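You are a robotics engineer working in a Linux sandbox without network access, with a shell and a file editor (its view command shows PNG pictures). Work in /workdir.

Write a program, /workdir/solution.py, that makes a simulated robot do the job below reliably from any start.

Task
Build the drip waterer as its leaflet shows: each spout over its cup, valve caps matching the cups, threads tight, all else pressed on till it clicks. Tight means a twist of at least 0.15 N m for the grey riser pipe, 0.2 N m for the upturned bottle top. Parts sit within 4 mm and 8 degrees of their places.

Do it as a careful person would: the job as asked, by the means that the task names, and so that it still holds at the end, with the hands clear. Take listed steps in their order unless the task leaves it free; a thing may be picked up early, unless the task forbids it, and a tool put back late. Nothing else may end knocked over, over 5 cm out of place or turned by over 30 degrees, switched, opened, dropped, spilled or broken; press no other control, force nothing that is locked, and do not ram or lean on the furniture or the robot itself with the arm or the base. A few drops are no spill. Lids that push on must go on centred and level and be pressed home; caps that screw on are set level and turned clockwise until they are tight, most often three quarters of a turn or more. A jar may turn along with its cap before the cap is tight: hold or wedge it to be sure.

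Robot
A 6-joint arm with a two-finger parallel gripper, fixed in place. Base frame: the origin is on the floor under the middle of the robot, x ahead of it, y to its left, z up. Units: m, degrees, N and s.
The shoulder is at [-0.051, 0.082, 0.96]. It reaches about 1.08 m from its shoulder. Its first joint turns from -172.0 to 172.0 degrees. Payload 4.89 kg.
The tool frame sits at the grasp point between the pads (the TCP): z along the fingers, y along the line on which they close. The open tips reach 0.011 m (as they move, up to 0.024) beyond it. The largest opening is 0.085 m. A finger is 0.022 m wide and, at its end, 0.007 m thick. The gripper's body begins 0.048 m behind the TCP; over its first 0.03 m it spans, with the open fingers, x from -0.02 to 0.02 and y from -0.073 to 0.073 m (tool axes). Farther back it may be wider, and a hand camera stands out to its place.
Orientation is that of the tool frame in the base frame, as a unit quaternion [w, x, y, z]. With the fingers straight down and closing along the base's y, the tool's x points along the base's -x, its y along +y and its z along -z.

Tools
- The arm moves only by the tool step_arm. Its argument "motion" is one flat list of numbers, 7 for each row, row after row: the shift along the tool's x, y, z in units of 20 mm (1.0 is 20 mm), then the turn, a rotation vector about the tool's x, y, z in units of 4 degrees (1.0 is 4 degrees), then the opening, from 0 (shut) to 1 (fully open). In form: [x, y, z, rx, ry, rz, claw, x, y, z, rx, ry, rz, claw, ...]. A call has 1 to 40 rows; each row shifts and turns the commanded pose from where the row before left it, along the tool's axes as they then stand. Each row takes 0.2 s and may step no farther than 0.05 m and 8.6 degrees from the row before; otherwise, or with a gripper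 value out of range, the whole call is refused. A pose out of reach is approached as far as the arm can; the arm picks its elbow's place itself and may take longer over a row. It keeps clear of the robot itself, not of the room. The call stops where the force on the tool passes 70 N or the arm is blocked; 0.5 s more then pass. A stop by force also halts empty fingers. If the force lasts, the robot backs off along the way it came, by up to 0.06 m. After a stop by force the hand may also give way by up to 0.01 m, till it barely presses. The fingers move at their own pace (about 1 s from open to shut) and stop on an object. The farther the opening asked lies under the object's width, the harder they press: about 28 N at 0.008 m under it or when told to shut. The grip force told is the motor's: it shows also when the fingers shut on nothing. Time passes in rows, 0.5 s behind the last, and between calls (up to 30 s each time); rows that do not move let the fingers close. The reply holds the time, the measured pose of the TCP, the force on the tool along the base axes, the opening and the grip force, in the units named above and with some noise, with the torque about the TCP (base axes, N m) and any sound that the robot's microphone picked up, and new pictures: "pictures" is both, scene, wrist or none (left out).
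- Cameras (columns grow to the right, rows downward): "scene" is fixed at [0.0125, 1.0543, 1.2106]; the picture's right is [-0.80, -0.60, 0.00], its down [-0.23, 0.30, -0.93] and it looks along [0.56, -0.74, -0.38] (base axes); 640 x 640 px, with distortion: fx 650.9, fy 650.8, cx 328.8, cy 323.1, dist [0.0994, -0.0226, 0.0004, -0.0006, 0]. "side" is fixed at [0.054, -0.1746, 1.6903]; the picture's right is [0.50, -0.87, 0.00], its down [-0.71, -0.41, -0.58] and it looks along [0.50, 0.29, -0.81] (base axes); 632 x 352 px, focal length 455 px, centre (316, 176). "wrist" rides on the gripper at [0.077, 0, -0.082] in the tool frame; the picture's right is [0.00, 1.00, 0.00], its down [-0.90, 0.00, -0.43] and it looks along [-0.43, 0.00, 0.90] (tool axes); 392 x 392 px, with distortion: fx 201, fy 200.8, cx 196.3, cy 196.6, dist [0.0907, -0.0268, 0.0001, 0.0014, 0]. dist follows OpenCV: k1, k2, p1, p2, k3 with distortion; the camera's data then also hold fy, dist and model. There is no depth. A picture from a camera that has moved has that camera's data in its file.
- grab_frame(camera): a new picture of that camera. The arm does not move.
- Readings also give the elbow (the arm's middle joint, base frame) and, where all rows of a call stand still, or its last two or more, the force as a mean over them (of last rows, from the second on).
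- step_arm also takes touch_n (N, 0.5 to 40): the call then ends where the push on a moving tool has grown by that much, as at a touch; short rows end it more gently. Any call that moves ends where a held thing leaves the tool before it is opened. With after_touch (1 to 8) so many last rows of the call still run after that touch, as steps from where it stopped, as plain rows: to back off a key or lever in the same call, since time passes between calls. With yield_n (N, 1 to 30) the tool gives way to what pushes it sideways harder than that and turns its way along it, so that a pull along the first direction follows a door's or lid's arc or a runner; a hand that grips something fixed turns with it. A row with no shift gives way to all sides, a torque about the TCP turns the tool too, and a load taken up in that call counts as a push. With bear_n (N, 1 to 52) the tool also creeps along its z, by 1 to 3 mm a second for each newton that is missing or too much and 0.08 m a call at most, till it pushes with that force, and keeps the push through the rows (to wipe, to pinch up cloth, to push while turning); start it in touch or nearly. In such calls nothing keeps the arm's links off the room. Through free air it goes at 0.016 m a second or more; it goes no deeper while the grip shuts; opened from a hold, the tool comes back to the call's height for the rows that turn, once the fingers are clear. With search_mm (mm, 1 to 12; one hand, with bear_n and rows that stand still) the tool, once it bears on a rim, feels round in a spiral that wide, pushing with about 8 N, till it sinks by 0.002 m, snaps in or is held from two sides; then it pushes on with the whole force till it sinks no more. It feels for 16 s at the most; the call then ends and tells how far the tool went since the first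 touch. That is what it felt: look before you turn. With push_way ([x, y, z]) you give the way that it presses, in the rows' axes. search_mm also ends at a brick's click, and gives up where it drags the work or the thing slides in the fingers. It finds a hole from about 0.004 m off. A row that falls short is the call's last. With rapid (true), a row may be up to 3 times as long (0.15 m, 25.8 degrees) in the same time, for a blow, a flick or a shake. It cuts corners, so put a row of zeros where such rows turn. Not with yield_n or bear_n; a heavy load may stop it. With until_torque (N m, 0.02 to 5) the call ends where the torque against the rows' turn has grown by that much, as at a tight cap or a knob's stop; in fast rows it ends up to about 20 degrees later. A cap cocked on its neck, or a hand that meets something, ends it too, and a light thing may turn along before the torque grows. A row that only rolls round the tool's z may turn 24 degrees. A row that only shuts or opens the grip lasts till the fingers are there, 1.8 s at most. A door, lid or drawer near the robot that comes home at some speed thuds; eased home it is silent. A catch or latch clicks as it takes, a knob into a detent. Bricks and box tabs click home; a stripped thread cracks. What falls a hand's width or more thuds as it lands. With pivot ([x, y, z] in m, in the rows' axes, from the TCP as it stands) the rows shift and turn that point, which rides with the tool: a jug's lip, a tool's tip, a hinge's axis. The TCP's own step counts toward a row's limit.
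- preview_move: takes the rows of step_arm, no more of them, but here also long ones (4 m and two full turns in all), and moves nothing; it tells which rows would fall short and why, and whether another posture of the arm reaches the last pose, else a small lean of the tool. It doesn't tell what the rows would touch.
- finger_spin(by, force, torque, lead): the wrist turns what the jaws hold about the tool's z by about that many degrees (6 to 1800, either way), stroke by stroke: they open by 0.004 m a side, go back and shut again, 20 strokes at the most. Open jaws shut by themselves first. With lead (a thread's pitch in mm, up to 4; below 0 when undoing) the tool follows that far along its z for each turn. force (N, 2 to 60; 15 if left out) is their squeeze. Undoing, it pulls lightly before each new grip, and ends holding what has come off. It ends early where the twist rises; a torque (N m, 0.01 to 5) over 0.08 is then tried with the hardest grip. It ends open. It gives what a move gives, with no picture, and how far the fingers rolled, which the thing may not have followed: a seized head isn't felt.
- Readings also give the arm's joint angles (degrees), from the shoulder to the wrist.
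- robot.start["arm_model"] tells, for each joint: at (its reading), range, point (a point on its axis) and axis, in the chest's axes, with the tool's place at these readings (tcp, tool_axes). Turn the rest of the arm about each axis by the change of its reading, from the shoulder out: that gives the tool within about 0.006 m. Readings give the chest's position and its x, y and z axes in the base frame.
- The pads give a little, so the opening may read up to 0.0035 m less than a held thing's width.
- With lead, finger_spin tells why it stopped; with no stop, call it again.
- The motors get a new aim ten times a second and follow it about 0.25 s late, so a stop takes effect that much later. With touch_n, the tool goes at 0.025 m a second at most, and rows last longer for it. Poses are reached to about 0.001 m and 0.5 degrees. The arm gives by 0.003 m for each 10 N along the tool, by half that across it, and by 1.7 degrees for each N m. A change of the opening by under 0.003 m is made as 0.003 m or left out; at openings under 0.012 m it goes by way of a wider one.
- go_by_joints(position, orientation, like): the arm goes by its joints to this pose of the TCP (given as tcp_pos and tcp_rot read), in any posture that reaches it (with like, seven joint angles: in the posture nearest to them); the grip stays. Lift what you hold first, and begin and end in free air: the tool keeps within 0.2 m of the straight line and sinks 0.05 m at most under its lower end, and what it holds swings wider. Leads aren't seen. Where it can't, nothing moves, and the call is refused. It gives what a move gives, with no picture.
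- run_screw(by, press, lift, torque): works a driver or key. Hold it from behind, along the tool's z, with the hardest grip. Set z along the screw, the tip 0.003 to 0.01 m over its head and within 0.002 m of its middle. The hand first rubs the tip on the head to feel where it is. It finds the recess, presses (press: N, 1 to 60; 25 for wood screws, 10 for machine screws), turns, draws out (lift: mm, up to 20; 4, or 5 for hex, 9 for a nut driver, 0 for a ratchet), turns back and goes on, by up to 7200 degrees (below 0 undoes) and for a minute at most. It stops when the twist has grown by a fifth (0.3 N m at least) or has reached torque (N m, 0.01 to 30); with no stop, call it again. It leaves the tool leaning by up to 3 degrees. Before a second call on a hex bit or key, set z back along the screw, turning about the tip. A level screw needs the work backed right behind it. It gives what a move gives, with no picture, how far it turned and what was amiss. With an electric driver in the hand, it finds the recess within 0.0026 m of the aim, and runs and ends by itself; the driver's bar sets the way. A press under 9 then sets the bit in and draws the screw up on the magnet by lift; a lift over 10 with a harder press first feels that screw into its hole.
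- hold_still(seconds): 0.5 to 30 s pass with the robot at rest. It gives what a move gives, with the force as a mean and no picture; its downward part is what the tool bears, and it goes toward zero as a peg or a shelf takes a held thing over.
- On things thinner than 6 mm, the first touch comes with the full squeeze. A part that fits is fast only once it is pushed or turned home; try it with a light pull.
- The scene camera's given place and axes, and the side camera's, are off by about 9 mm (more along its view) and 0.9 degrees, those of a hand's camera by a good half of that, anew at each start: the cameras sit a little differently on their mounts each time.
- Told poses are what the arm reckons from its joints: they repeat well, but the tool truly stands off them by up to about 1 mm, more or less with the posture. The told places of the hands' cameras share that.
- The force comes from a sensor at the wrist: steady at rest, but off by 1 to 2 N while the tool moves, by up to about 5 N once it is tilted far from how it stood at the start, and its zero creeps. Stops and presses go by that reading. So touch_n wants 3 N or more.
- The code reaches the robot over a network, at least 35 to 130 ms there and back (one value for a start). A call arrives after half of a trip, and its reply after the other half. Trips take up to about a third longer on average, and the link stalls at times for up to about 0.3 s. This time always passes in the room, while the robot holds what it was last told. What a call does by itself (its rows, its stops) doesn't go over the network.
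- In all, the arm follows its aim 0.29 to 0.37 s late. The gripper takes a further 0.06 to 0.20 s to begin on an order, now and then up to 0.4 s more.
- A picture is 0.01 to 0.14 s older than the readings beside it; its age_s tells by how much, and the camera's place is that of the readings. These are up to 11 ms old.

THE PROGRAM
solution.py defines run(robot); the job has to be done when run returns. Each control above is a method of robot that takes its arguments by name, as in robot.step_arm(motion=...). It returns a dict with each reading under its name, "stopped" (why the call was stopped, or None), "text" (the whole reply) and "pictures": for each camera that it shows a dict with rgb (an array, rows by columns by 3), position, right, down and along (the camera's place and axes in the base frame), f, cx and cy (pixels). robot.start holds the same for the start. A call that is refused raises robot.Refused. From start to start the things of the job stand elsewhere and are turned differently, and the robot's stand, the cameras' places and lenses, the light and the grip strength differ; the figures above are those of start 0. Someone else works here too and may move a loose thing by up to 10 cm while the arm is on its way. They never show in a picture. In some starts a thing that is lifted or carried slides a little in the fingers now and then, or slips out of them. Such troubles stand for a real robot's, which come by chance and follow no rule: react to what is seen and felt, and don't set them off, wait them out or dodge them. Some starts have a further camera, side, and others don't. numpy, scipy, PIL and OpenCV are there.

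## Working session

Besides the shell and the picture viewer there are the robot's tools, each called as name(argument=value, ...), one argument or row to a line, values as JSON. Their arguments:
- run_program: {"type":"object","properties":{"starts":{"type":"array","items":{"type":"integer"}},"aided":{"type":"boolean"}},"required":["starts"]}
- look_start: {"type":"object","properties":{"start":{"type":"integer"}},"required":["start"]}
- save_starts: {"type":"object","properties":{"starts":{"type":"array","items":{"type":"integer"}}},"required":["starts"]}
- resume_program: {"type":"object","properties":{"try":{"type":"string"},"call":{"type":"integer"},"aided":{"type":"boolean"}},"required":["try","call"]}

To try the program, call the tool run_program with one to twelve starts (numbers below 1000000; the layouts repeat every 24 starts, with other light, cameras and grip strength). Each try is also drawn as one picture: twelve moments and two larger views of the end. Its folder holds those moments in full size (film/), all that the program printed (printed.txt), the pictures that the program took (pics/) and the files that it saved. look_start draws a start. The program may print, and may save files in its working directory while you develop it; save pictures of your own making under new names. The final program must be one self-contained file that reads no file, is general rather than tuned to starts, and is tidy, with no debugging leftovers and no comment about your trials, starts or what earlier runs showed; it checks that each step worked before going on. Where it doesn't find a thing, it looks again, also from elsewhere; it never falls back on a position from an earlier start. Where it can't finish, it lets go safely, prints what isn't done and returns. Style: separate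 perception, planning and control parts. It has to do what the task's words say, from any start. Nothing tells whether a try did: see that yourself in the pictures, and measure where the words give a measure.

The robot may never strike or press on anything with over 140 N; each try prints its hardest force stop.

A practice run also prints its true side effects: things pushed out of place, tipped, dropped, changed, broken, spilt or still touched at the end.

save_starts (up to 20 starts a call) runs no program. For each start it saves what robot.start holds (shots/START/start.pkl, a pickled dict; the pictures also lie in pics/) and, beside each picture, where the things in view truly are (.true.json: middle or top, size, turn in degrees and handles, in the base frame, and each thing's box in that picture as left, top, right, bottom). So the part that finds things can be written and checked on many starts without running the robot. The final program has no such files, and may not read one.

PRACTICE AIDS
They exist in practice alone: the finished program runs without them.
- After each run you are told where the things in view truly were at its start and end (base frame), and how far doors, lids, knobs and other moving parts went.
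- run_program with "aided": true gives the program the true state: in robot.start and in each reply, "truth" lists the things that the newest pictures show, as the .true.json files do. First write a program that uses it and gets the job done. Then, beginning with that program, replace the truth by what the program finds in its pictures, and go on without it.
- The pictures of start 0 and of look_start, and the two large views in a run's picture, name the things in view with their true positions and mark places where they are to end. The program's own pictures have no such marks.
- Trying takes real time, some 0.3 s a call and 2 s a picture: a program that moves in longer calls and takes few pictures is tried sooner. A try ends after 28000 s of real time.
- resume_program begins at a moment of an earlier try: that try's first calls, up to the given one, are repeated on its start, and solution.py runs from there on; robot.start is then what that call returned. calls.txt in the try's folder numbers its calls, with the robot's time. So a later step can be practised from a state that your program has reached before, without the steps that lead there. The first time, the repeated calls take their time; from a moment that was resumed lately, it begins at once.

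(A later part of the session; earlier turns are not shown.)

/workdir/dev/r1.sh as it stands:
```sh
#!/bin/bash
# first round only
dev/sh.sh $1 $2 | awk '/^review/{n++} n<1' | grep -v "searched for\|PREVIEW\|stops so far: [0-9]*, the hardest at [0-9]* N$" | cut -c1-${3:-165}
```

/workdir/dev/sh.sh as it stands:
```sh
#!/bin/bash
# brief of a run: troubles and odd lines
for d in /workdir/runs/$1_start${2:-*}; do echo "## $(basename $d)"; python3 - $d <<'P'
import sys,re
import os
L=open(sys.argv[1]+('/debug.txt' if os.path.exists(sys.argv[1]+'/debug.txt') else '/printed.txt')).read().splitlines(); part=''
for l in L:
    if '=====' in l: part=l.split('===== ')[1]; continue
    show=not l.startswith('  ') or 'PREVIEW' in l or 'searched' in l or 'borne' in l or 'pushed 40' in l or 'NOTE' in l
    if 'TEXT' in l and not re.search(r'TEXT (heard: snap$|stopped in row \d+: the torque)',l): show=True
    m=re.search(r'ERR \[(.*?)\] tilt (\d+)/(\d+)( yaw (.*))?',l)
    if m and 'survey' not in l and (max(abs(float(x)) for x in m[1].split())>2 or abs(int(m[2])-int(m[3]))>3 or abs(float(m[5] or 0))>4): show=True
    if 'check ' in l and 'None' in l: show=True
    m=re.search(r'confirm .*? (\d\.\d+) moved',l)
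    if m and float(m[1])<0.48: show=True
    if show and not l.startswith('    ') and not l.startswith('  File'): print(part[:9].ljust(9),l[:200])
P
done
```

```bash
cd /workdir; dev/r1.sh 029 137 150 | grep -v "confirm.*spout" | head -60; dev/r1.sh 029 127 190 | grep -v "confirm.*spout" | head -40
```

```text
## 029_start137
red valve   364s #224 pushed 40 [0.6241 0.3869 0.809 ] ['snap']
red cup's red cup's spout: it does not stand on its stem
red cup's red cup's spout: it does not stand on its stem
red cup's red cup's spout: it does not stand on its stem
blue cup'   1416s #713 check blue cup's spout [0. 0. 0.] ERR [ 1.6 -0.6  1. ] tilt 0/5 yaw 0.4
blue cup'   1429s #720 pushed 40 [0.5809 0.2371 0.8181] ['snap']
white cup   1464s #743 check base [ 0.2 -0.5  0. ] ERR [-0.8  7.6 -0.5] tilt 0/0 yaw 0.3
white cup   1519s #773 check base [ 0.7 -0.9  0. ] ERR [-0.3  7.2 -0.5] tilt 0/0 yaw 0.1
white cup   1604s #821 check base [ 0.4 -0.4  0. ] ERR [-0.6  7.7 -0.5] tilt 0/0 yaw 0.2
white cup white cup's spout: it does not stand on its stem
white cup white cup's spout: there is no way to take it
white cup   1810s #935 elsewhere white cup's spout 0.38 ERR [ 22.9 -26.9 -16.4] tilt 133/0 yaw 90.2
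white cup white cup's spout: there is no way to take it
white cup white cup's spout: there is no way to take it
white cup white cup's spout: there is no way to take it
drain cap   1936s #985 check base [0. 0. 0.] ERR [-1.   8.1 -0.5] tilt 0/0 yaw 0.7
drain cap   1989s #1015 check base [0.4 1.2 0. ] ERR [-0.6  9.3 -0.5] tilt 0/0 yaw 0.3
drain cap   2047s #1047 TEXT stops so far: 1, the hardest at 70 N | stopped in row 20: the force on the tool passed its limit at 70 N (the readings ar
drain cap drain cap: it is not there to be pressed
drain cap   2074s #1063 confirm drain cap 0.23 moved [0.0003 0.0128 0.0031] ERR [-63.5 -44.8  40.5] tilt 90/90
drain cap   2172s #1107 check base [0. 0. 0.] ERR [-1.   8.1 -0.5] tilt 0/0 yaw 0.7
drain cap   2225s #1137 check base [0.4 1.2 0. ] ERR [-0.6  9.3 -0.5] tilt 0/0 yaw 0.3
drain cap   2282s #1169 TEXT stops so far: 2, the hardest at 70 N | stopped in row 18: the force on the tool passed its limit at 70 N (the readings ar
drain cap drain cap: it is not there to be pressed
drain cap   2309s #1185 confirm drain cap 0.29 moved [ 0.0045  0.0055 -0.0063] ERR [-99.4  55.6  41.2] tilt 0/90
drain cap   2497s #1266 check drain cap None NONE
drain cap drain cap: it is no longer where it was
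drain cap   2511s #1276 confirm drain cap 0.0 moved [ 0.009  -0.0072 -0.01  ] ERR [ 87.1 -49.3  -0.5] tilt 0/90
drain cap   2658s #1343 check base [0.8 1.2 0. ] ERR [-0.2  9.3 -0.5] tilt 0/0 yaw 0.2
drain cap   2710s #1373 check base [0. 0. 0.] ERR [-1.   8.1 -0.5] tilt 0/0 yaw 0.7
drain cap   2792s #1421 check base [0.5 0.5 0. ] ERR [-0.5  8.6 -0.5] tilt 0/0 yaw 0.3
drain cap drain cap: it does not slide onto its seat
drain cap   2922s #1493 check base [0. 0. 0.] ERR [-1.   8.1 -0.5] tilt 0/0 yaw 0.7
drain cap   2975s #1523 check base [0.5 1.  0. ] ERR [-0.5  9.2 -0.5] tilt 0/0 yaw 0.3
drain cap drain cap: it is not there to be pressed
riser pip   3086s #1583 check base [0. 0. 0.] ERR [-1.   8.1 -0.5] tilt 0/0 yaw 0.7
riser pip   3127s #1610 check base None NONE
riser pip   3199s #1658 check base [0. 0. 0.] ERR [-1.   8.1 -0.5] tilt 0/0 yaw 0.7
riser pip riser pipe: it does not slide onto its seat
riser pip riser pipe: it does not slide onto its seat
riser pip   3644s #1923 check base [0. 0. 0.] ERR [-1.   8.1 -0.5] tilt 0/0 yaw 0.7
riser pip   3684s #1950 check base [ 0.5 -1.2  0. ] ERR [-0.5  7.  -0.5] tilt 0/0 yaw 0.3
riser pip   3757s #1998 check base [ 0.5 -0.5  0. ] ERR [-0.5  7.6 -0.5] tilt 0/0 yaw 0.2
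riser pip riser pipe: it does not slide onto its seat
riser pip riser pipe: it does not slide onto its seat
riser pip riser pipe: it does not slide onto its seat
## 029_start127
red cup   red cup: it is not to be seen in its place
white cup   328s #205 confirm white cup 0.54 moved [0.0005 0.0004 0.    ] ERR [-0.   0.6 -0.4] tilt 0/0 yaw 5.7
white cup   332s #208 check white cup [0. 0. 0.] ERR [-0.   0.6 -0.4] tilt 0/0 yaw 5.7
red valve   429s #260 pushed 40 [0.6113 0.345  0.8087] ['snap']
blue valv   540s #323 pushed 40 [0.6106 0.1945 0.8088] ['snap']
white val   597s #355 pushed 40 [0.6104 0.1202 0.8089] ['snap']
red cup's   1109s #576 check red cup's spout [0. 0. 0.] ERR [ 0.9 -0.3  1.1] tilt 0/4 yaw 0.0
blue cup' blue cup's spout: it does not stand on its stem
blue cup' blue cup's spout: there is no way to take it
blue cup'   1565s #776 elsewhere blue cup's spout 0.55 ERR [-77.1   0.1 -25.3] tilt 30/0 yaw 98.2
blue cup' blue cup's spout: there is no way to take it
blue cup'   1655s #806 check base None NONE
blue cup'   1660s #811 TEXT heard: snap | stops so far: 1, the hardest at 101 N | stopped in row 32: the force on the tool passed its limit at 101 N (the readings are from after the stop); t
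blue cup' blue cup's spout: the arm was stopped on its way
blue cup'   1735s #840 check blue cup's spout [0. 0. 0.] ERR [-0.3  0.1 -1. ] tilt 92/93 yaw -171.5
blue cup'   1755s #849 check base None NONE
blue cup'   1785s #860 confirm base 0.1 moved [-0.0077 -0.0038  0.    ] ERR [  0.5 -49.1  -0.4] tilt 0/0 yaw -0.0
blue cup'   1810s #870 confirm base 0.34 moved [-0.0001  0.0002  0.    ] ERR [ 0.2 -0.2 -0.4] tilt 0/0 yaw -0.5
blue cup'   1998s #985 TEXT stops so far: 2, the hardest at 101 N | stopped in row 35: the force on the tool passed its limit at 90 N (the readings are from after the stop); the commanded po
blue cup' blue cup's spout: the arm was stopped on its way
white cup   2059s #1004 check white cup's spout None NONE
white cup white cup's spout: it is no longer where it was
white cup white cup's spout: there is no way to take it
white cup   2164s #1063 elsewhere white cup's spout 0.48 ERR [-77.5 -31.5 -18.7] tilt 105/0 yaw -114.9
white cup   2206s #1075 check white cup's spout None NONE
white cup   2225s #1084 check base None NONE
white cup   2256s #1095 confirm base 0.13 moved [0.0178 0.0146 0.    ] ERR [ 6.  54.4 -0.4] tilt 0/0 yaw 0.1
white cup   2284s #1105 confirm base 0.18 moved [-0.0004  0.0003  0.    ] ERR [-31.   22.2  -0.4] tilt 0/0 yaw -8.7
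white cup white cup's spout: it is not to be found
white cup Traceback (most recent call last):
white cup <run_path>.Trouble: it is not to be found
white cup 
white cup During handling of the above exception, another exception occurred:
white cup 
white cup Traceback (most recent call last):
white cup TypeError: 'NoneType' object is not subscriptable
white cup 
white cup END ["blue cup's spout", "white cup's spout", 'drain cap', 'riser pipe', 'strainer', 'bottle top', 'lid'] robot 2478s real 4190s cpu 620s pics 358
```

```bash
cd /workdir && wc -l src/*.py && cat src/i_job.py
```

```text
   202 src/a2_shapes.py
   104 src/a_geometry.py
   146 src/b_models.py
   106 src/c_arm.py
   180 src/d_view.py
   259 src/e_perceive.py
   314 src/e_scene.py
   343 src/f_plan.py
    86 src/g_control.py
   379 src/h_skills.py
   199 src/i_job.py
  2318 total


# ======================================================================================
# The job
# ======================================================================================

ROUNDS, ATTEMPTS = 2, 5
MOST_DRAG = 0.043


class Job:
    """Puts the parts on the base, one by one in the leaflet's order."""

    def __init__(self, robot):
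        self.scene, self.arm = Scene(), Arm(robot)
        self.planner = Planner(self.scene)
        self.hand = Hand(self.arm, self.planner)
        self.scout = Scout(self.hand)
        self.doubted = np.eye(4)

    def make_room(self, origin):
        """Draws the base out from under the window sill if the riser is cramped there, but not far from where it was."""
        base = self.scene.base
        way = np.array([origin[0] - MOST_DRAG - base.centre[0], 0, 0])
        if self.scene.sill_gap < 0.07 and way[0] < -0.005:
            _, (tool, grasp) = self.hand.reach_one_of(
                self.planner.base_grips(), lambda option: [option[1][0] @ shift(z=-BACK_OFF), option[1][1].opening])
            seen = self.scout.still_there(base, self.scout.look()) is not None
            if seen:
                self.hand.drag(base, tool, grasp.width, way)
            self.scout.locate(base)
            DEBUG("dragged", base.centre - origin, self.scene.sill_gap, ERR(base, base.pose))
            if not seen or base.centre[0] > origin[0] - MOST_DRAG + 0.01:
                raise Trouble("the base is still under the sill")

    def take(self, part, goal):
        """Takes hold of the part with a grasp that suits the goal. A last glance may call that off, once per place."""
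        _, grasp = self.hand.reach_one_of(
            self.planner.transfers(part, part.pose, goal),
            lambda option: [part.pose @ option[1].tool @ shift(z=-BACK_OFF), option[1].opening])
        DEBUG("grasp", grasp.key, grasp.bearing)
        pose = self.scout.still_there(part, self.scout.look())
        if pose is not None:
            part.pose = pose
        elif apart(part.kind, part.pose, self.doubted) > 0.003:
            self.doubted = part.pose
            raise Trouble("it is no longer where it was")
        self.hand.close_on(part, part.pose @ grasp.tool, grasp.width)
        SNAP(self.scout)
        part.clicked = False
        self.arm.sounds.clear()

    def set_down(self, part, goal, joint):
        """Brings the held part to a pose on the table, or on the base wherever that now is, and lowers it there."""
        hand, base = self.hand, self.scene.base
        place, height = inverse(base.pose) @ goal, joint.entry + 0.014

        def hover():
            settings = self.planner.settings(part, base.pose @ place, hand.hold, hand.width + RELEASE)
            return hand.reach_one_of(settings, lambda option: [raised(option[1], height)])[1]

        for tries in (7, 14, 21):
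            tool = hover()
            if joint is not ON_TABLE:
                view = self.scout.look()
                seen = self.scout.still_there(base, view)
                if seen is None and tries == 7:
                    self.scout.locate(base)
                    continue
                if self.scout.notices_slide(view):
                    tool = hover()
                tool = tool if seen is None else seen @ inverse(base.pose) @ tool
            if hand.lower(tool, joint, tries):
                return
            hand.rise(height)
        raise Trouble("it does not slide onto its seat")

    def carry(self, part, goal, joint):
        """Picks the part up and leaves it at the goal."""
        self.take(part, goal)
        self.hand.lift()
        self.set_down(part, goal, joint)
        part.clicked = self.arm.clicked and joint is not ON_TABLE
        self.hand.let_go()

    def restand(self, part):
        """Moves the part to where it can be taken anew for its goal."""
        pose, joint = next(self.planner.stopovers(part), (None, None))
        if pose is None:
            raise Trouble("there is no way to take it")
        DEBUG("stopover", part.name, pose[:3, 2:].T.round(3).tolist())
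        self.carry(part, pose, joint)
        self.scout.locate(part)

    def seat(self, part):
        """Gets the part onto its seat, by way of stopovers if it can't go straight there."""
        for other in self.planner.in_the_way(part):
            self.scout.locate(other)
            if next(self.planner.stopovers(other), None):
                self.restand(other)
        for _ in range(5):
            goal = self.scene.goal(part)
            if is_handy(part, part.pose) and self.planner.transfer_cost(part, part.pose, goal) < np.inf:
                return self.carry(part, goal, part.joint)
            self.restand(part)
            if self.scene.is_seated(part, part.pose):
                return
        raise Trouble("it can't be stood up")

    def push_on(self, part):
        """Takes a spout anew on its stem and turns it true before pushing it home, for it sticks as it clicks."""
        goal = raised(self.scene.goal(part), 0.0015)
        part.pose = goal @ turn(Z, heading((inverse(goal) @ part.pose)[:3, 0]))
        self.scout.locate(part)
        if not self.scene.is_seated(part, part.pose):
            raise Trouble("it does not stand on its stem")
        self.take(part, goal)
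        self.hand.go(goal @ inverse(self.hand.hold), step=0.004)
        clicked = self.hand.push_home()
        self.hand.let_go()
        return clicked

    def choose_spout(self, part):
        """The spouts are all alike, so this one trades places with the loose one that should go next."""
        loose = [other for other in self.scene.parts if other.kind is SPOUT and not other.fixed and not other.clicked]
        if part in loose:
            part.trade_with(min(loose, key=lambda other: self.planner.spout_rank(other, self.scene.goal(part))))

    def install(self, part):
        hand, fixing = self.hand, part.joint.fixing
        self.choose_spout(part)
        self.scout.locate(part)
        if part.in_vain % 3 == 2 and not self.scene.is_seated(part, part.pose):
            self.scout.look_elsewhere(part)
        if not self.scene.is_seated(part, part.pose):
            self.seat(part)
        if fixing in ("press", "push") and not part.clicked:
            part.clicked = hand.press(part) if fixing == "press" else self.push_on(part)
            if not part.clicked:
                raise Trouble("it does not click")
        if fixing == "screw":
            hand.screw(part, self.scene.goal(part))
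        part.pose = self.scene.goal(part)
        if not self.scout.sees_in_place(part):
            raise Trouble("it is not to be seen in its place")
        part.fixed = True

    def put_aside(self, part):
        """Lowers the held part onto a free spot of the table, or else onto whatever is beneath it."""
        hand = self.hand
        with contextlib.suppress(Trouble):
            hand.lift()
            for pose in self.planner.resting_places(part):
                if next(self.planner.settings(part, pose, hand.hold, hand.width + RELEASE), None):
                    return self.set_down(part, pose, ON_TABLE)
        if hand.part is not None:
            hand.feel(raised(self.arm.aim, self.scene.level - part.centre[2]), ON_TABLE.force, step=0.004)

    def recover(self):
        """Frees the hand and draws it back."""
        with contextlib.suppress(Trouble):
            if self.hand.part is not None:
                self.put_aside(self.hand.part)
        with contextlib.suppress(Trouble):
            if self.arm.asked == 0 and self.arm.opening > 0.002:
                self.hand.release(self.arm.opening + RELEASE)
            self.hand.back_off()

    def attempt(self, name, step, part=None):
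        """Tries a step till it works, a few times at most; tells whether it did."""
        for _ in range(ATTEMPTS):
            try:
                DEBUG("=====", name)
                step()
                return True
            except Exception as trouble:
                DEBUG(traceback.format_exc()) if not isinstance(trouble, Trouble) else None
                print(f"{name}: {trouble}")
                if part is not None:
                    part.failures, part.in_vain = part.failures + 1, part.in_vain + 1
                self.recover()
        return False

    def run(self):
        parts = self.scene.parts
        if self.attempt("survey", self.scout.survey):
            self.attempt("making room", functools.partial(self.make_room, self.scene.base.centre))
            for _ in range(ROUNDS):
                for part in parts:
                    if not part.fixed and all(other.fixed for other in parts if other.name == part.beneath):
                        self.attempt(part.name, functools.partial(self.install, part), part)
                self.attempt("review", self.scout.review)
                if all(part.fixed for part in parts):
                    return print("The waterer is built.")
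        print("Not done: " + ", ".join(part.name for part in parts if not part.fixed))


def run(robot):
    Job(robot).run()
```

```bash
cd /workdir && cat src/h_skills.py
```

```text
def probes(capture, reach=(0.006, 0.003)):
    """Offsets across and along the fingers' line whose captures cover an ellipse, the likeliest first."""
    grid = np.array([(i + j % 2 / 2, 0.866 * j) for i in range(-4, 5) for j in range(-3, 4)]) * 1.7 * capture
    spread = np.linalg.norm(grid / reach, axis=1)
    return grid[np.argsort(spread, kind="stable")][:(spread < 1).sum()]


class Hand:
    """Moves through the known scene and handles the parts, with a check on each step."""

    def __init__(self, arm, planner):
        self.arm, self.planner, self.scene = arm, planner, planner.scene
        self.part, self.hold, self.origin, self.width = None, None, None, 0.0

    def move(self, poses, **options):
        """Follows the poses and tells whether it got to their end. A lost part is reckoned to be straight below."""
        finished = self.arm.follow(poses, **options)
        part = self.part
        if part is not None:
            part.pose = self.arm.pose @ self.hold
            if self.arm.opening < 0.5 * self.width or "left the tool" in str(self.arm.reading["stopped"]):
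                part.pose = shift(*(part.centre - apply(self.origin, part.kind.centre))[:2]) @ self.origin
                self.part = None
                raise Trouble("it slipped out of the fingers")
        return finished

    def go(self, end, step=0.02):
        """A short straight move through free air."""
        if not self.move(line(self.arm.aim, end, step) + [end]):
            raise Trouble("the arm was stopped")

    def feel(self, end, force, step=0.0015):
        """A slow straight move; tells whether it ended at a touch."""
        return not self.move(line(self.arm.aim, end, step), touch_n=force)

    def space(self, opening):
        return Space(self.planner.obstacles(self.part), opening, self.part, self.hold)

    def travel(self, end, opening=None):
        """Goes to the pose by a clear way, if there is one."""
        low = self.part is not None and all(thing.pose is not None for thing in self.scene.things)
        floor = self.scene.level + (CARRY_HEIGHT if low else TRAVEL_HEIGHT)
        for path in itertools.islice(self.space(opening or self.arm.opening).routes(self.arm.aim, end, floor), 5):
            if self.arm.reaches(path):
                self.arm.asked = opening or self.arm.asked
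                if not self.move(path + [end]):
                    raise Trouble("the arm was stopped on its way")
                return True
        return False

    def reach_one_of(self, options, pose_of, tries=8):
        """Travels to the first of the options that there is a way to, and gives that option."""
        for option in itertools.islice(options, tries):
            if self.travel(*pose_of(option)):
                return option
        raise Trouble("the arm finds no way there")

    def close_on(self, part, tool, width):
        """Goes in along the fingers and shuts them on the part."""
        self.go(tool @ shift(z=min((inverse(tool) @ self.arm.aim)[2, 3], 0)))
        blocked = self.feel(tool, 8, step=0.005)
        self.width = 0.0 if blocked else self.arm.grip(0)
        if abs(self.width - width) > 0.002 + 0.04 * width:
            part.missed.append(tool)
            raise Trouble("the fingers met something" if blocked else "the fingers did not get hold of it")
        self.part, self.hold, self.origin, part.in_vain = part, inverse(tool) @ part.pose, part.pose, 0

    def lift(self):
        """Raises the held part till it is well clear of what it stood on or in."""
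        space, poses = self.space(self.width), [raised(self.arm.aim, share * LIFT) for share in (0.5, 0.67, 0.83, 1)]
        self.go(next((pose for pose in poses if space.hand_gaps(pose).min(initial=1) > 0.012), poses[-1]), step=0.01)

    def release(self, opening=None):
        self.arm.grip(opening or self.width + RELEASE)
        self.part = None

    def back_off(self):
        self.go(self.arm.aim @ shift(z=-BACK_OFF), step=0.012)

    def let_go(self):
        self.release()
        self.back_off()

    def drag(self, thing, tool, width, way):
        """Takes hold of a large thing and slides it over the table."""
        self.close_on(thing, tool, width)
        self.part = None
        self.feel(shift(*way) @ tool, 35, step=0.003)
        thing.pose = shift(*(self.arm.pose - tool)[:2, 3]) @ thing.pose
        self.let_go()

    def down(self):
        """The way down in the tool's axes."""
        return [float(v) for v in -self.arm.aim[2, :3]]

    def touch_down(self, tool, joint):
        """Lowers the held part towards that pose till it touches, and gives the height at which it did."""
        self.go(raised(tool, self.arm.aim[2, 3] - tool[2, 3]), step=0.01)
        self.feel(raised(tool, -0.003), joint.force, step=0.001)
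        DEBUG("lowered", ((self.arm.pose - tool)[:3, 3] * 1000).round(1), self.arm.reading["ft_force"])
        return self.arm.pose[2, 3] - tool[2, 3]

    def rise(self, height):
        self.go(raised(self.arm.aim, height), step=0.01)

    def lower(self, tool, joint, tries):
        """Lowers the held part onto its seat, trying round about where it meets a rim; tells whether it slid on.

        A touch beside the seat tells how far the part has slid in the fingers. It comes first at a thread, which
        takes its part in by little, and else only after a miss.
        """
        if joint.fixing != "screw":
            if self.touch_down(tool, joint) < joint.play:
                return True
            self.rise(joint.entry + 0.002)
        sideways = unit(tool[:3, 1] * [1, 1, 0])
        slide = np.clip(self.touch_down(shift(*joint.rim * sideways) @ tool, joint) - joint.entry, -0.003, 0.02)
        if joint.fixing == "screw" or slide > 0.002:
            self.hold, tool = inverse(raised(tool, slide)) @ tool @ self.hold, raised(tool, slide)
        for across, aside in probes(joint.capture)[:tries]:
            self.rise(tool[2, 3] + joint.entry + 0.005 - self.arm.aim[2, 3])
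            if self.touch_down(shift(*across * np.cross(sideways, Z) + aside * sideways) @ tool, joint) < joint.play:
                return True
        return False

    def push_home(self):
        """Pushes down ever harder until there is a click; tells whether there was one."""
        for force in (22, 40):
            if not self.arm.clicked:
                self.feel(raised(self.arm.aim, -0.008 - 0.0003 * force), force)
                DEBUG("pushed", force, self.arm.pose[:3, 3].round(4), self.arm.sounds)
        if not self.arm.clicked:
            self.move([self.arm.aim] * 8, bear_n=52, push_way=self.down())
            DEBUG("borne", self.arm.pose[:3, 3].round(4), self.arm.sounds, self.arm.reading["ft_force"])
            self.move([self.arm.aim] * 5, bear_n=2, push_way=self.down())
        return self.arm.clicked

    def press(self, part):
        """Presses the part home with the shut fingertips; tells whether it clicked."""
        self.arm.grip(0)
        self.arm.sounds.clear()
        _, tool = self.reach_one_of(self.planner.pressings(part), lambda option: [raised(option[1], 0.012)])
        if not self.feel(raised(tool, -0.008), 5):
            raise Trouble("it is not there to be pressed")
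        DEBUG("top", ((self.arm.pose - tool)[:3, 3] * 1000).round(1))
        clicked = self.push_home()
        self.go(raised(tool, 0.03), step=0.01)
        return clicked

    def screw(self, part, seat):
        """Turns the part clockwise, stroke by stroke, until it is tight; a cocked thread is undone and begun anew."""
        strokes, opening = self.planner.strokes(part)
        if len(strokes) < 4:
            raise Trouble("there is no room to turn it")
        self.reach_one_of([strokes[0]], lambda tool: [tool @ shift(z=-BACK_OFF), opening])
        if self.feel(strokes[0], 5, step=0.005):
            raise Trouble("the fingers met something")
        count = int(np.ceil(MOST_TURNING / STROKE_STEP / (len(strokes) - 1)))
        tight = any(self.stroke(part, strokes, opening) for _ in range(count))
        home = part.pose[2, 3] - seat[2, 3] < 0.004
        if tight and not home:
            for _ in range(count // 3):
                self.stroke(part, strokes[::-1], opening, undoing=True)
        self.back_off()
        if not (tight and home):
            raise Trouble("its thread is cocked" if tight else "it does not get tight")

    def twist(self, part):
        """The reading of the torque about the part's axis."""
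        lever = (self.arm.pose - part.pose)[:3, 3]
        return self.arm.reading["torque"][2] + np.cross(lever, self.arm.reading["ft_force"])[2]

    def stroke(self, part, tools, opening, undoing=False):
        """Grips the part at the first of the poses and turns it through them; tells whether it got tight."""
        def nearest():
            return int(np.argmin([gap(tool, self.arm.aim)[1] for tool in tools]))

        if nearest():
            self.move([*tools[nearest()::-1], tools[0]])
        unloaded, enough = self.twist(part), part.joint.torque + 0.05
        if abs(self.arm.grip(0) - part.kind.grips[0][1]) > 0.006:
            raise Trouble("the fingers did not get hold of it")
        start, most = self.arm.pose[2, 3], -np.inf
        for limit in [0.6] if undoing else [0.08, 0.1, 0.12, 0.14]:
            if most > unloaded + enough or nearest() > len(tools) - 3:
                break
            ahead = [raised(tool, self.arm.aim[2, 3] - tool[2, 3]) for tool in tools[nearest() + 1:]]
            stopped = not self.move(ahead, bear_n=2 if undoing else 5, push_way=self.down(), until_torque=limit)
            if stopped and not undoing:
                most = self.tighten(part, unloaded, (len(tools) - 1 - nearest()) * STROKE_STEP)
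        DEBUG("stroke", nearest(), "lean", round(angle_between(tools[0][:3, 2], -Z)), round((start - self.arm.pose[2, 3]) * 1000, 1), "over seat", round((part.pose - self.scene.goal(part))[2, 3] * 1000 - (start - self.arm.pose[2, 3]) * 1000, 1), round(unloaded, 2), self.arm.reading["torque"], self.arm.reading["ft_force"])
        part.pose = raised(part.pose, self.arm.pose[2, 3] - start)
        self.arm.grip(opening)
        DEBUG("twist", round(most - unloaded, 2), round(most - self.twist(part), 2))
        return most > max(unloaded, self.twist(part)) + enough

    def tighten(self, part, unloaded, room):
        """Turns on in small steps till the twist is well over the thread's need, or stays low; gives its highest."""
        axis, aim, twists = shift(*part.pose[:3, 3]), self.arm.aim, [0.0]
        for angle in range(2, room + 1, 2):
            self.move([axis @ turn(Z, -angle) @ inverse(axis) @ aim] * 2)
            twists.append(self.twist(part) - unloaded)
            if twists[-1] > part.joint.torque + 0.09 or (len(twists) > 6 and max(twists[-4:]) < 0.085):
                break
        DEBUG("twists", np.round(twists, 2))
        return unloaded + max(twists)


class Scout:
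    """Takes the camera to where it sees a thing, and keeps the scene up to date."""

    def __init__(self, hand):
        self.hand, self.arm, self.planner, self.scene = hand, hand.arm, hand.planner, hand.scene
        self.camera = Camera(self.arm.reading["pictures"]["wrist"])

    def look(self):
        return View(self.camera, self.arm.photograph(), self.arm.opening)

    def look_at(self, thing, target, distance, wishes):
        """A view of the target for each wish of (yaw, pitch) that can be met more or less."""
        views = []
        for wish in wishes:
            fresh = (tool for tool in self.planner.viewpoints(thing, target, distance, *wish)
                     if all(gap(tool, view.tool)[1] > 25 for view in views))
            if any(self.hand.travel(tool) for tool in itertools.islice(fresh, 8)):
                views.append(self.look())
        return views

    def look_from(self, tools):
        """Views from poses high over everything."""
        views = []
        for tool in tools:
            path = swing(self.arm.aim, tool)
            if path is not None and self.arm.reaches(path):
                self.hand.move(path + [tool])
                views.append(self.look())
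        return views

    def sweep(self, height, across=(0.3, 0.6)):
        """Views of the whole table, in rows along it."""
        (x0, y0), (x1, y1) = self.scene.low, self.scene.high
        views, space = [], self.hand.space(MAX_OPENING)
        for share in across:
            row = np.linspace(y0 + 0.12, y1 - 0.12, int((y1 - y0) / 0.7 / height))
            for y in row if self.arm.aim[1, 3] < row.mean() else row[::-1]:
                tools = (flat(*(1 - pull) * np.array([x0 + share * (x1 - x0), y]), self.scene.level + height + rise)
                         @ FLIP @ turn(Y, -3) for rise in (0, 0.14) for pull in (0, 0.08, 0.16))
                if any(space.gaps(tool).min() > 0.02 and self.hand.travel(tool) for tool in tools):
                    views.append(self.look())
        return views

    def find_table(self):
        self.arm.grip(MAX_OPENING)
        height = max(self.arm.aim[2, 3], SHOULDER[2] + 0.12)
        self.hand.go(raised(self.arm.aim, height - self.arm.aim[2, 3]))
        for bearings in ((60, 30, 0, -30), (-60, -15, 15, 45, 90)):
            views = self.look_from(flat(*SHOULDER[:2], height, bearing) @ shift(0.46) @ FLIP @ turn(Y, 5)
                                   for bearing in bearings)
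            if self.scene.find_table(views, np.arange(0.4, SHOULDER[2], 0.02)):
                return views
        raise Trouble("the table is not to be seen")

    def survey(self):
        """Finds the table and all things on it, and calibrates the camera's mount on the base."""
        scene, base = self.scene, self.scene.base
        views = self.find_table()
        for across in ((0.3, 0.6), (0.45, 0.8)):
            views += self.sweep(0.34, across)
            if scene.find_base(views):
                break
        else:
            raise Trouble("the base is not to be seen")
        scene.settle(scene.leaflet, scene.search(scene.leaflet, scene.plan_view(views, 0.006)))
        views += self.look_at(base, base.centre, 0.31, ((-110, 0), (-55, -15), (0, -30), (0, 15), (55, -15), (110, 0)))
        scene.calibrate(views)
        scene.find_things(views)
        for thing in scene.things:
            if thing.quality < thing.kind.sure and not scene.is_on_rack(thing):
                with contextlib.suppress(Trouble):
                    self.locate(thing)

    def inspect(self, thing, pose, upset=False):
        """Looks closely at where the thing is thought to be, and gives the best fit thereabouts with its views."""
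        centre, distance = apply(pose, thing.kind.centre), max(0.22, 0.1 + thing.kind.radius)
        views = self.look_at(thing, centre, distance, ((-70, -15), (70, -15), (0, 0)))
        row = self.scene.refine(thing, pose, views, upset)
        DEBUG("confirm", thing.name, round(row[0], 2), "moved", (row[1][:3, 3] - pose[:3, 3]).round(4), ERR(thing, row[1]))
        return row

    def search_plans(self, thing, views):
        """Maps to search in: round where the thing last was, then of the whole table, from new views as needed."""
        cell = 0.006 if thing.kind.radius > 0.1 else 0.003
        if thing.pose is not None:
            around = thing.centre
            yield self.scene.plan_view(views, cell, around, 0.15)
            yield self.scene.plan_view(self.look_at(thing, around, 0.36, ((0, 0), (-100, 0), (100, 0))), cell, around, 0.3)
        yield self.scene.plan_view(self.sweep(0.34), cell)
        yield self.scene.plan_view(self.sweep(0.2, (0.25, 0.55, 0.8)), cell)

    def sightings(self, thing):
        """Close looks at the places where the thing may be: first where it was, then wherever the pictures suggest."""
        scene, views, empty = self.scene, [], []
        if thing.pose is not None:
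            row = self.inspect(thing, thing.pose, thing.upset)
            views = row[2]
            yield row
        if scene.is_on_rack(thing):
            before = thing.pose
            with contextlib.suppress(Trouble):
                self.locate(scene.rack)
            if apart(SPOUT, before, thing.pose) > 0.002:
                yield self.inspect(thing, thing.pose, thing.upset)
        for plan in self.search_plans(thing, views):
            for _ in range(2):
                quality, pose, _ = scene.search(thing, plan, empty, upset=True)
                DEBUG("searched for", thing.name, round(quality, 2), None if pose is None else pose[:3, 2:].T.round(3).tolist())
                if quality < 0.2:
                    break
                row = self.inspect(thing, pose, upset=True)
                yield row
                nearby = scene.plan_view(row[2], plan.cell, apply(pose, thing.kind.centre), thing.kind.radius + 0.04)
                yield scene.search(thing, nearby, upset=True)
                empty.append(thing.kind.solids.moved(pose).grown(0.01))

    def locate(self, thing):
        """Finds the thing; where no sighting is sure, the best one has to do."""
        rows = []
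        for row in self.sightings(thing):
            if self.scene.settle(thing, row, thing.kind.sure):
                return
            rows.append(row)
        if not rows or not self.scene.settle(thing, max(rows, key=first), 0.3):
            thing.pose = None
            raise Trouble("it is not to be found")

    def look_elsewhere(self, part):
        """Searches the rest of the table for a part that can't be got hold of, for it may have been mistaken."""
        plan = self.scene.plan_view(self.sweep(0.34), 0.003)
        quality, pose, _ = self.scene.search(part, plan, [part.solids.grown(0.03)], upset=True)
        DEBUG("elsewhere", part.name, round(quality, 2), ERR(part, pose))
        if quality > 0.3:
            self.scene.settle(part, self.inspect(part, pose, upset=True), part.kind.sure)

    def still_there(self, thing, view):
        """The thing's pose as this view has it, or None if it is no longer where it was."""
        pose = self.scene.checked(thing, view)
        DEBUG("check", thing.name, None if pose is None else ((pose - thing.pose)[:3, 3] * 1000).round(1), ERR(thing, pose))
        return pose

    def notices_slide(self, view):
        """Whether the view shows that a held spout has moved in the fingers; the hold is then put right."""
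        hand = self.hand
        pose = slid_spout(view.tool @ hand.hold, view) if hand.part.kind is SPOUT else None
        if pose is not None:
            hand.part.pose, hand.hold = pose, inverse(view.tool) @ pose
        return pose is not None

    def sees_in_place(self, part):
        """Whether the part shows at its place, from here or else from close by. A cup's handle needs the latter."""
        if not part.name.endswith("cup") and self.still_there(part, self.look()) is not None:
            return True
        return self.confirms(part, self.inspect(part, part.pose))

    def confirms(self, part, row):
        return row[0] > 0.25 and self.scene.is_seated(part, row[1])

    def review(self):
        """Looks the waterer over, and unmarks the parts that show to be out of their places."""
        scene, base = self.scene, self.scene.base
        views = self.look_at(base, base.centre + 0.05 * Z, 0.32, ((-90, -15), (0, -15), (90, -15)))
        scene.settle(base, scene.refine(base, base.pose, views))
        covered = [part.beneath for part in scene.parts if part.fixed]
        for part in scene.parts:
            near = scene.views_of(part, part.pose, views) if part.fixed and part.name not in covered else []
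            if near and not self.confirms(part, scene.try_pose(part, part.pose, near)):
                DEBUG("doubt", part.name, round(scene.try_pose(part, part.pose, near)[0], 2))
                part.fixed = self.confirms(part, self.inspect(part, part.pose))
```

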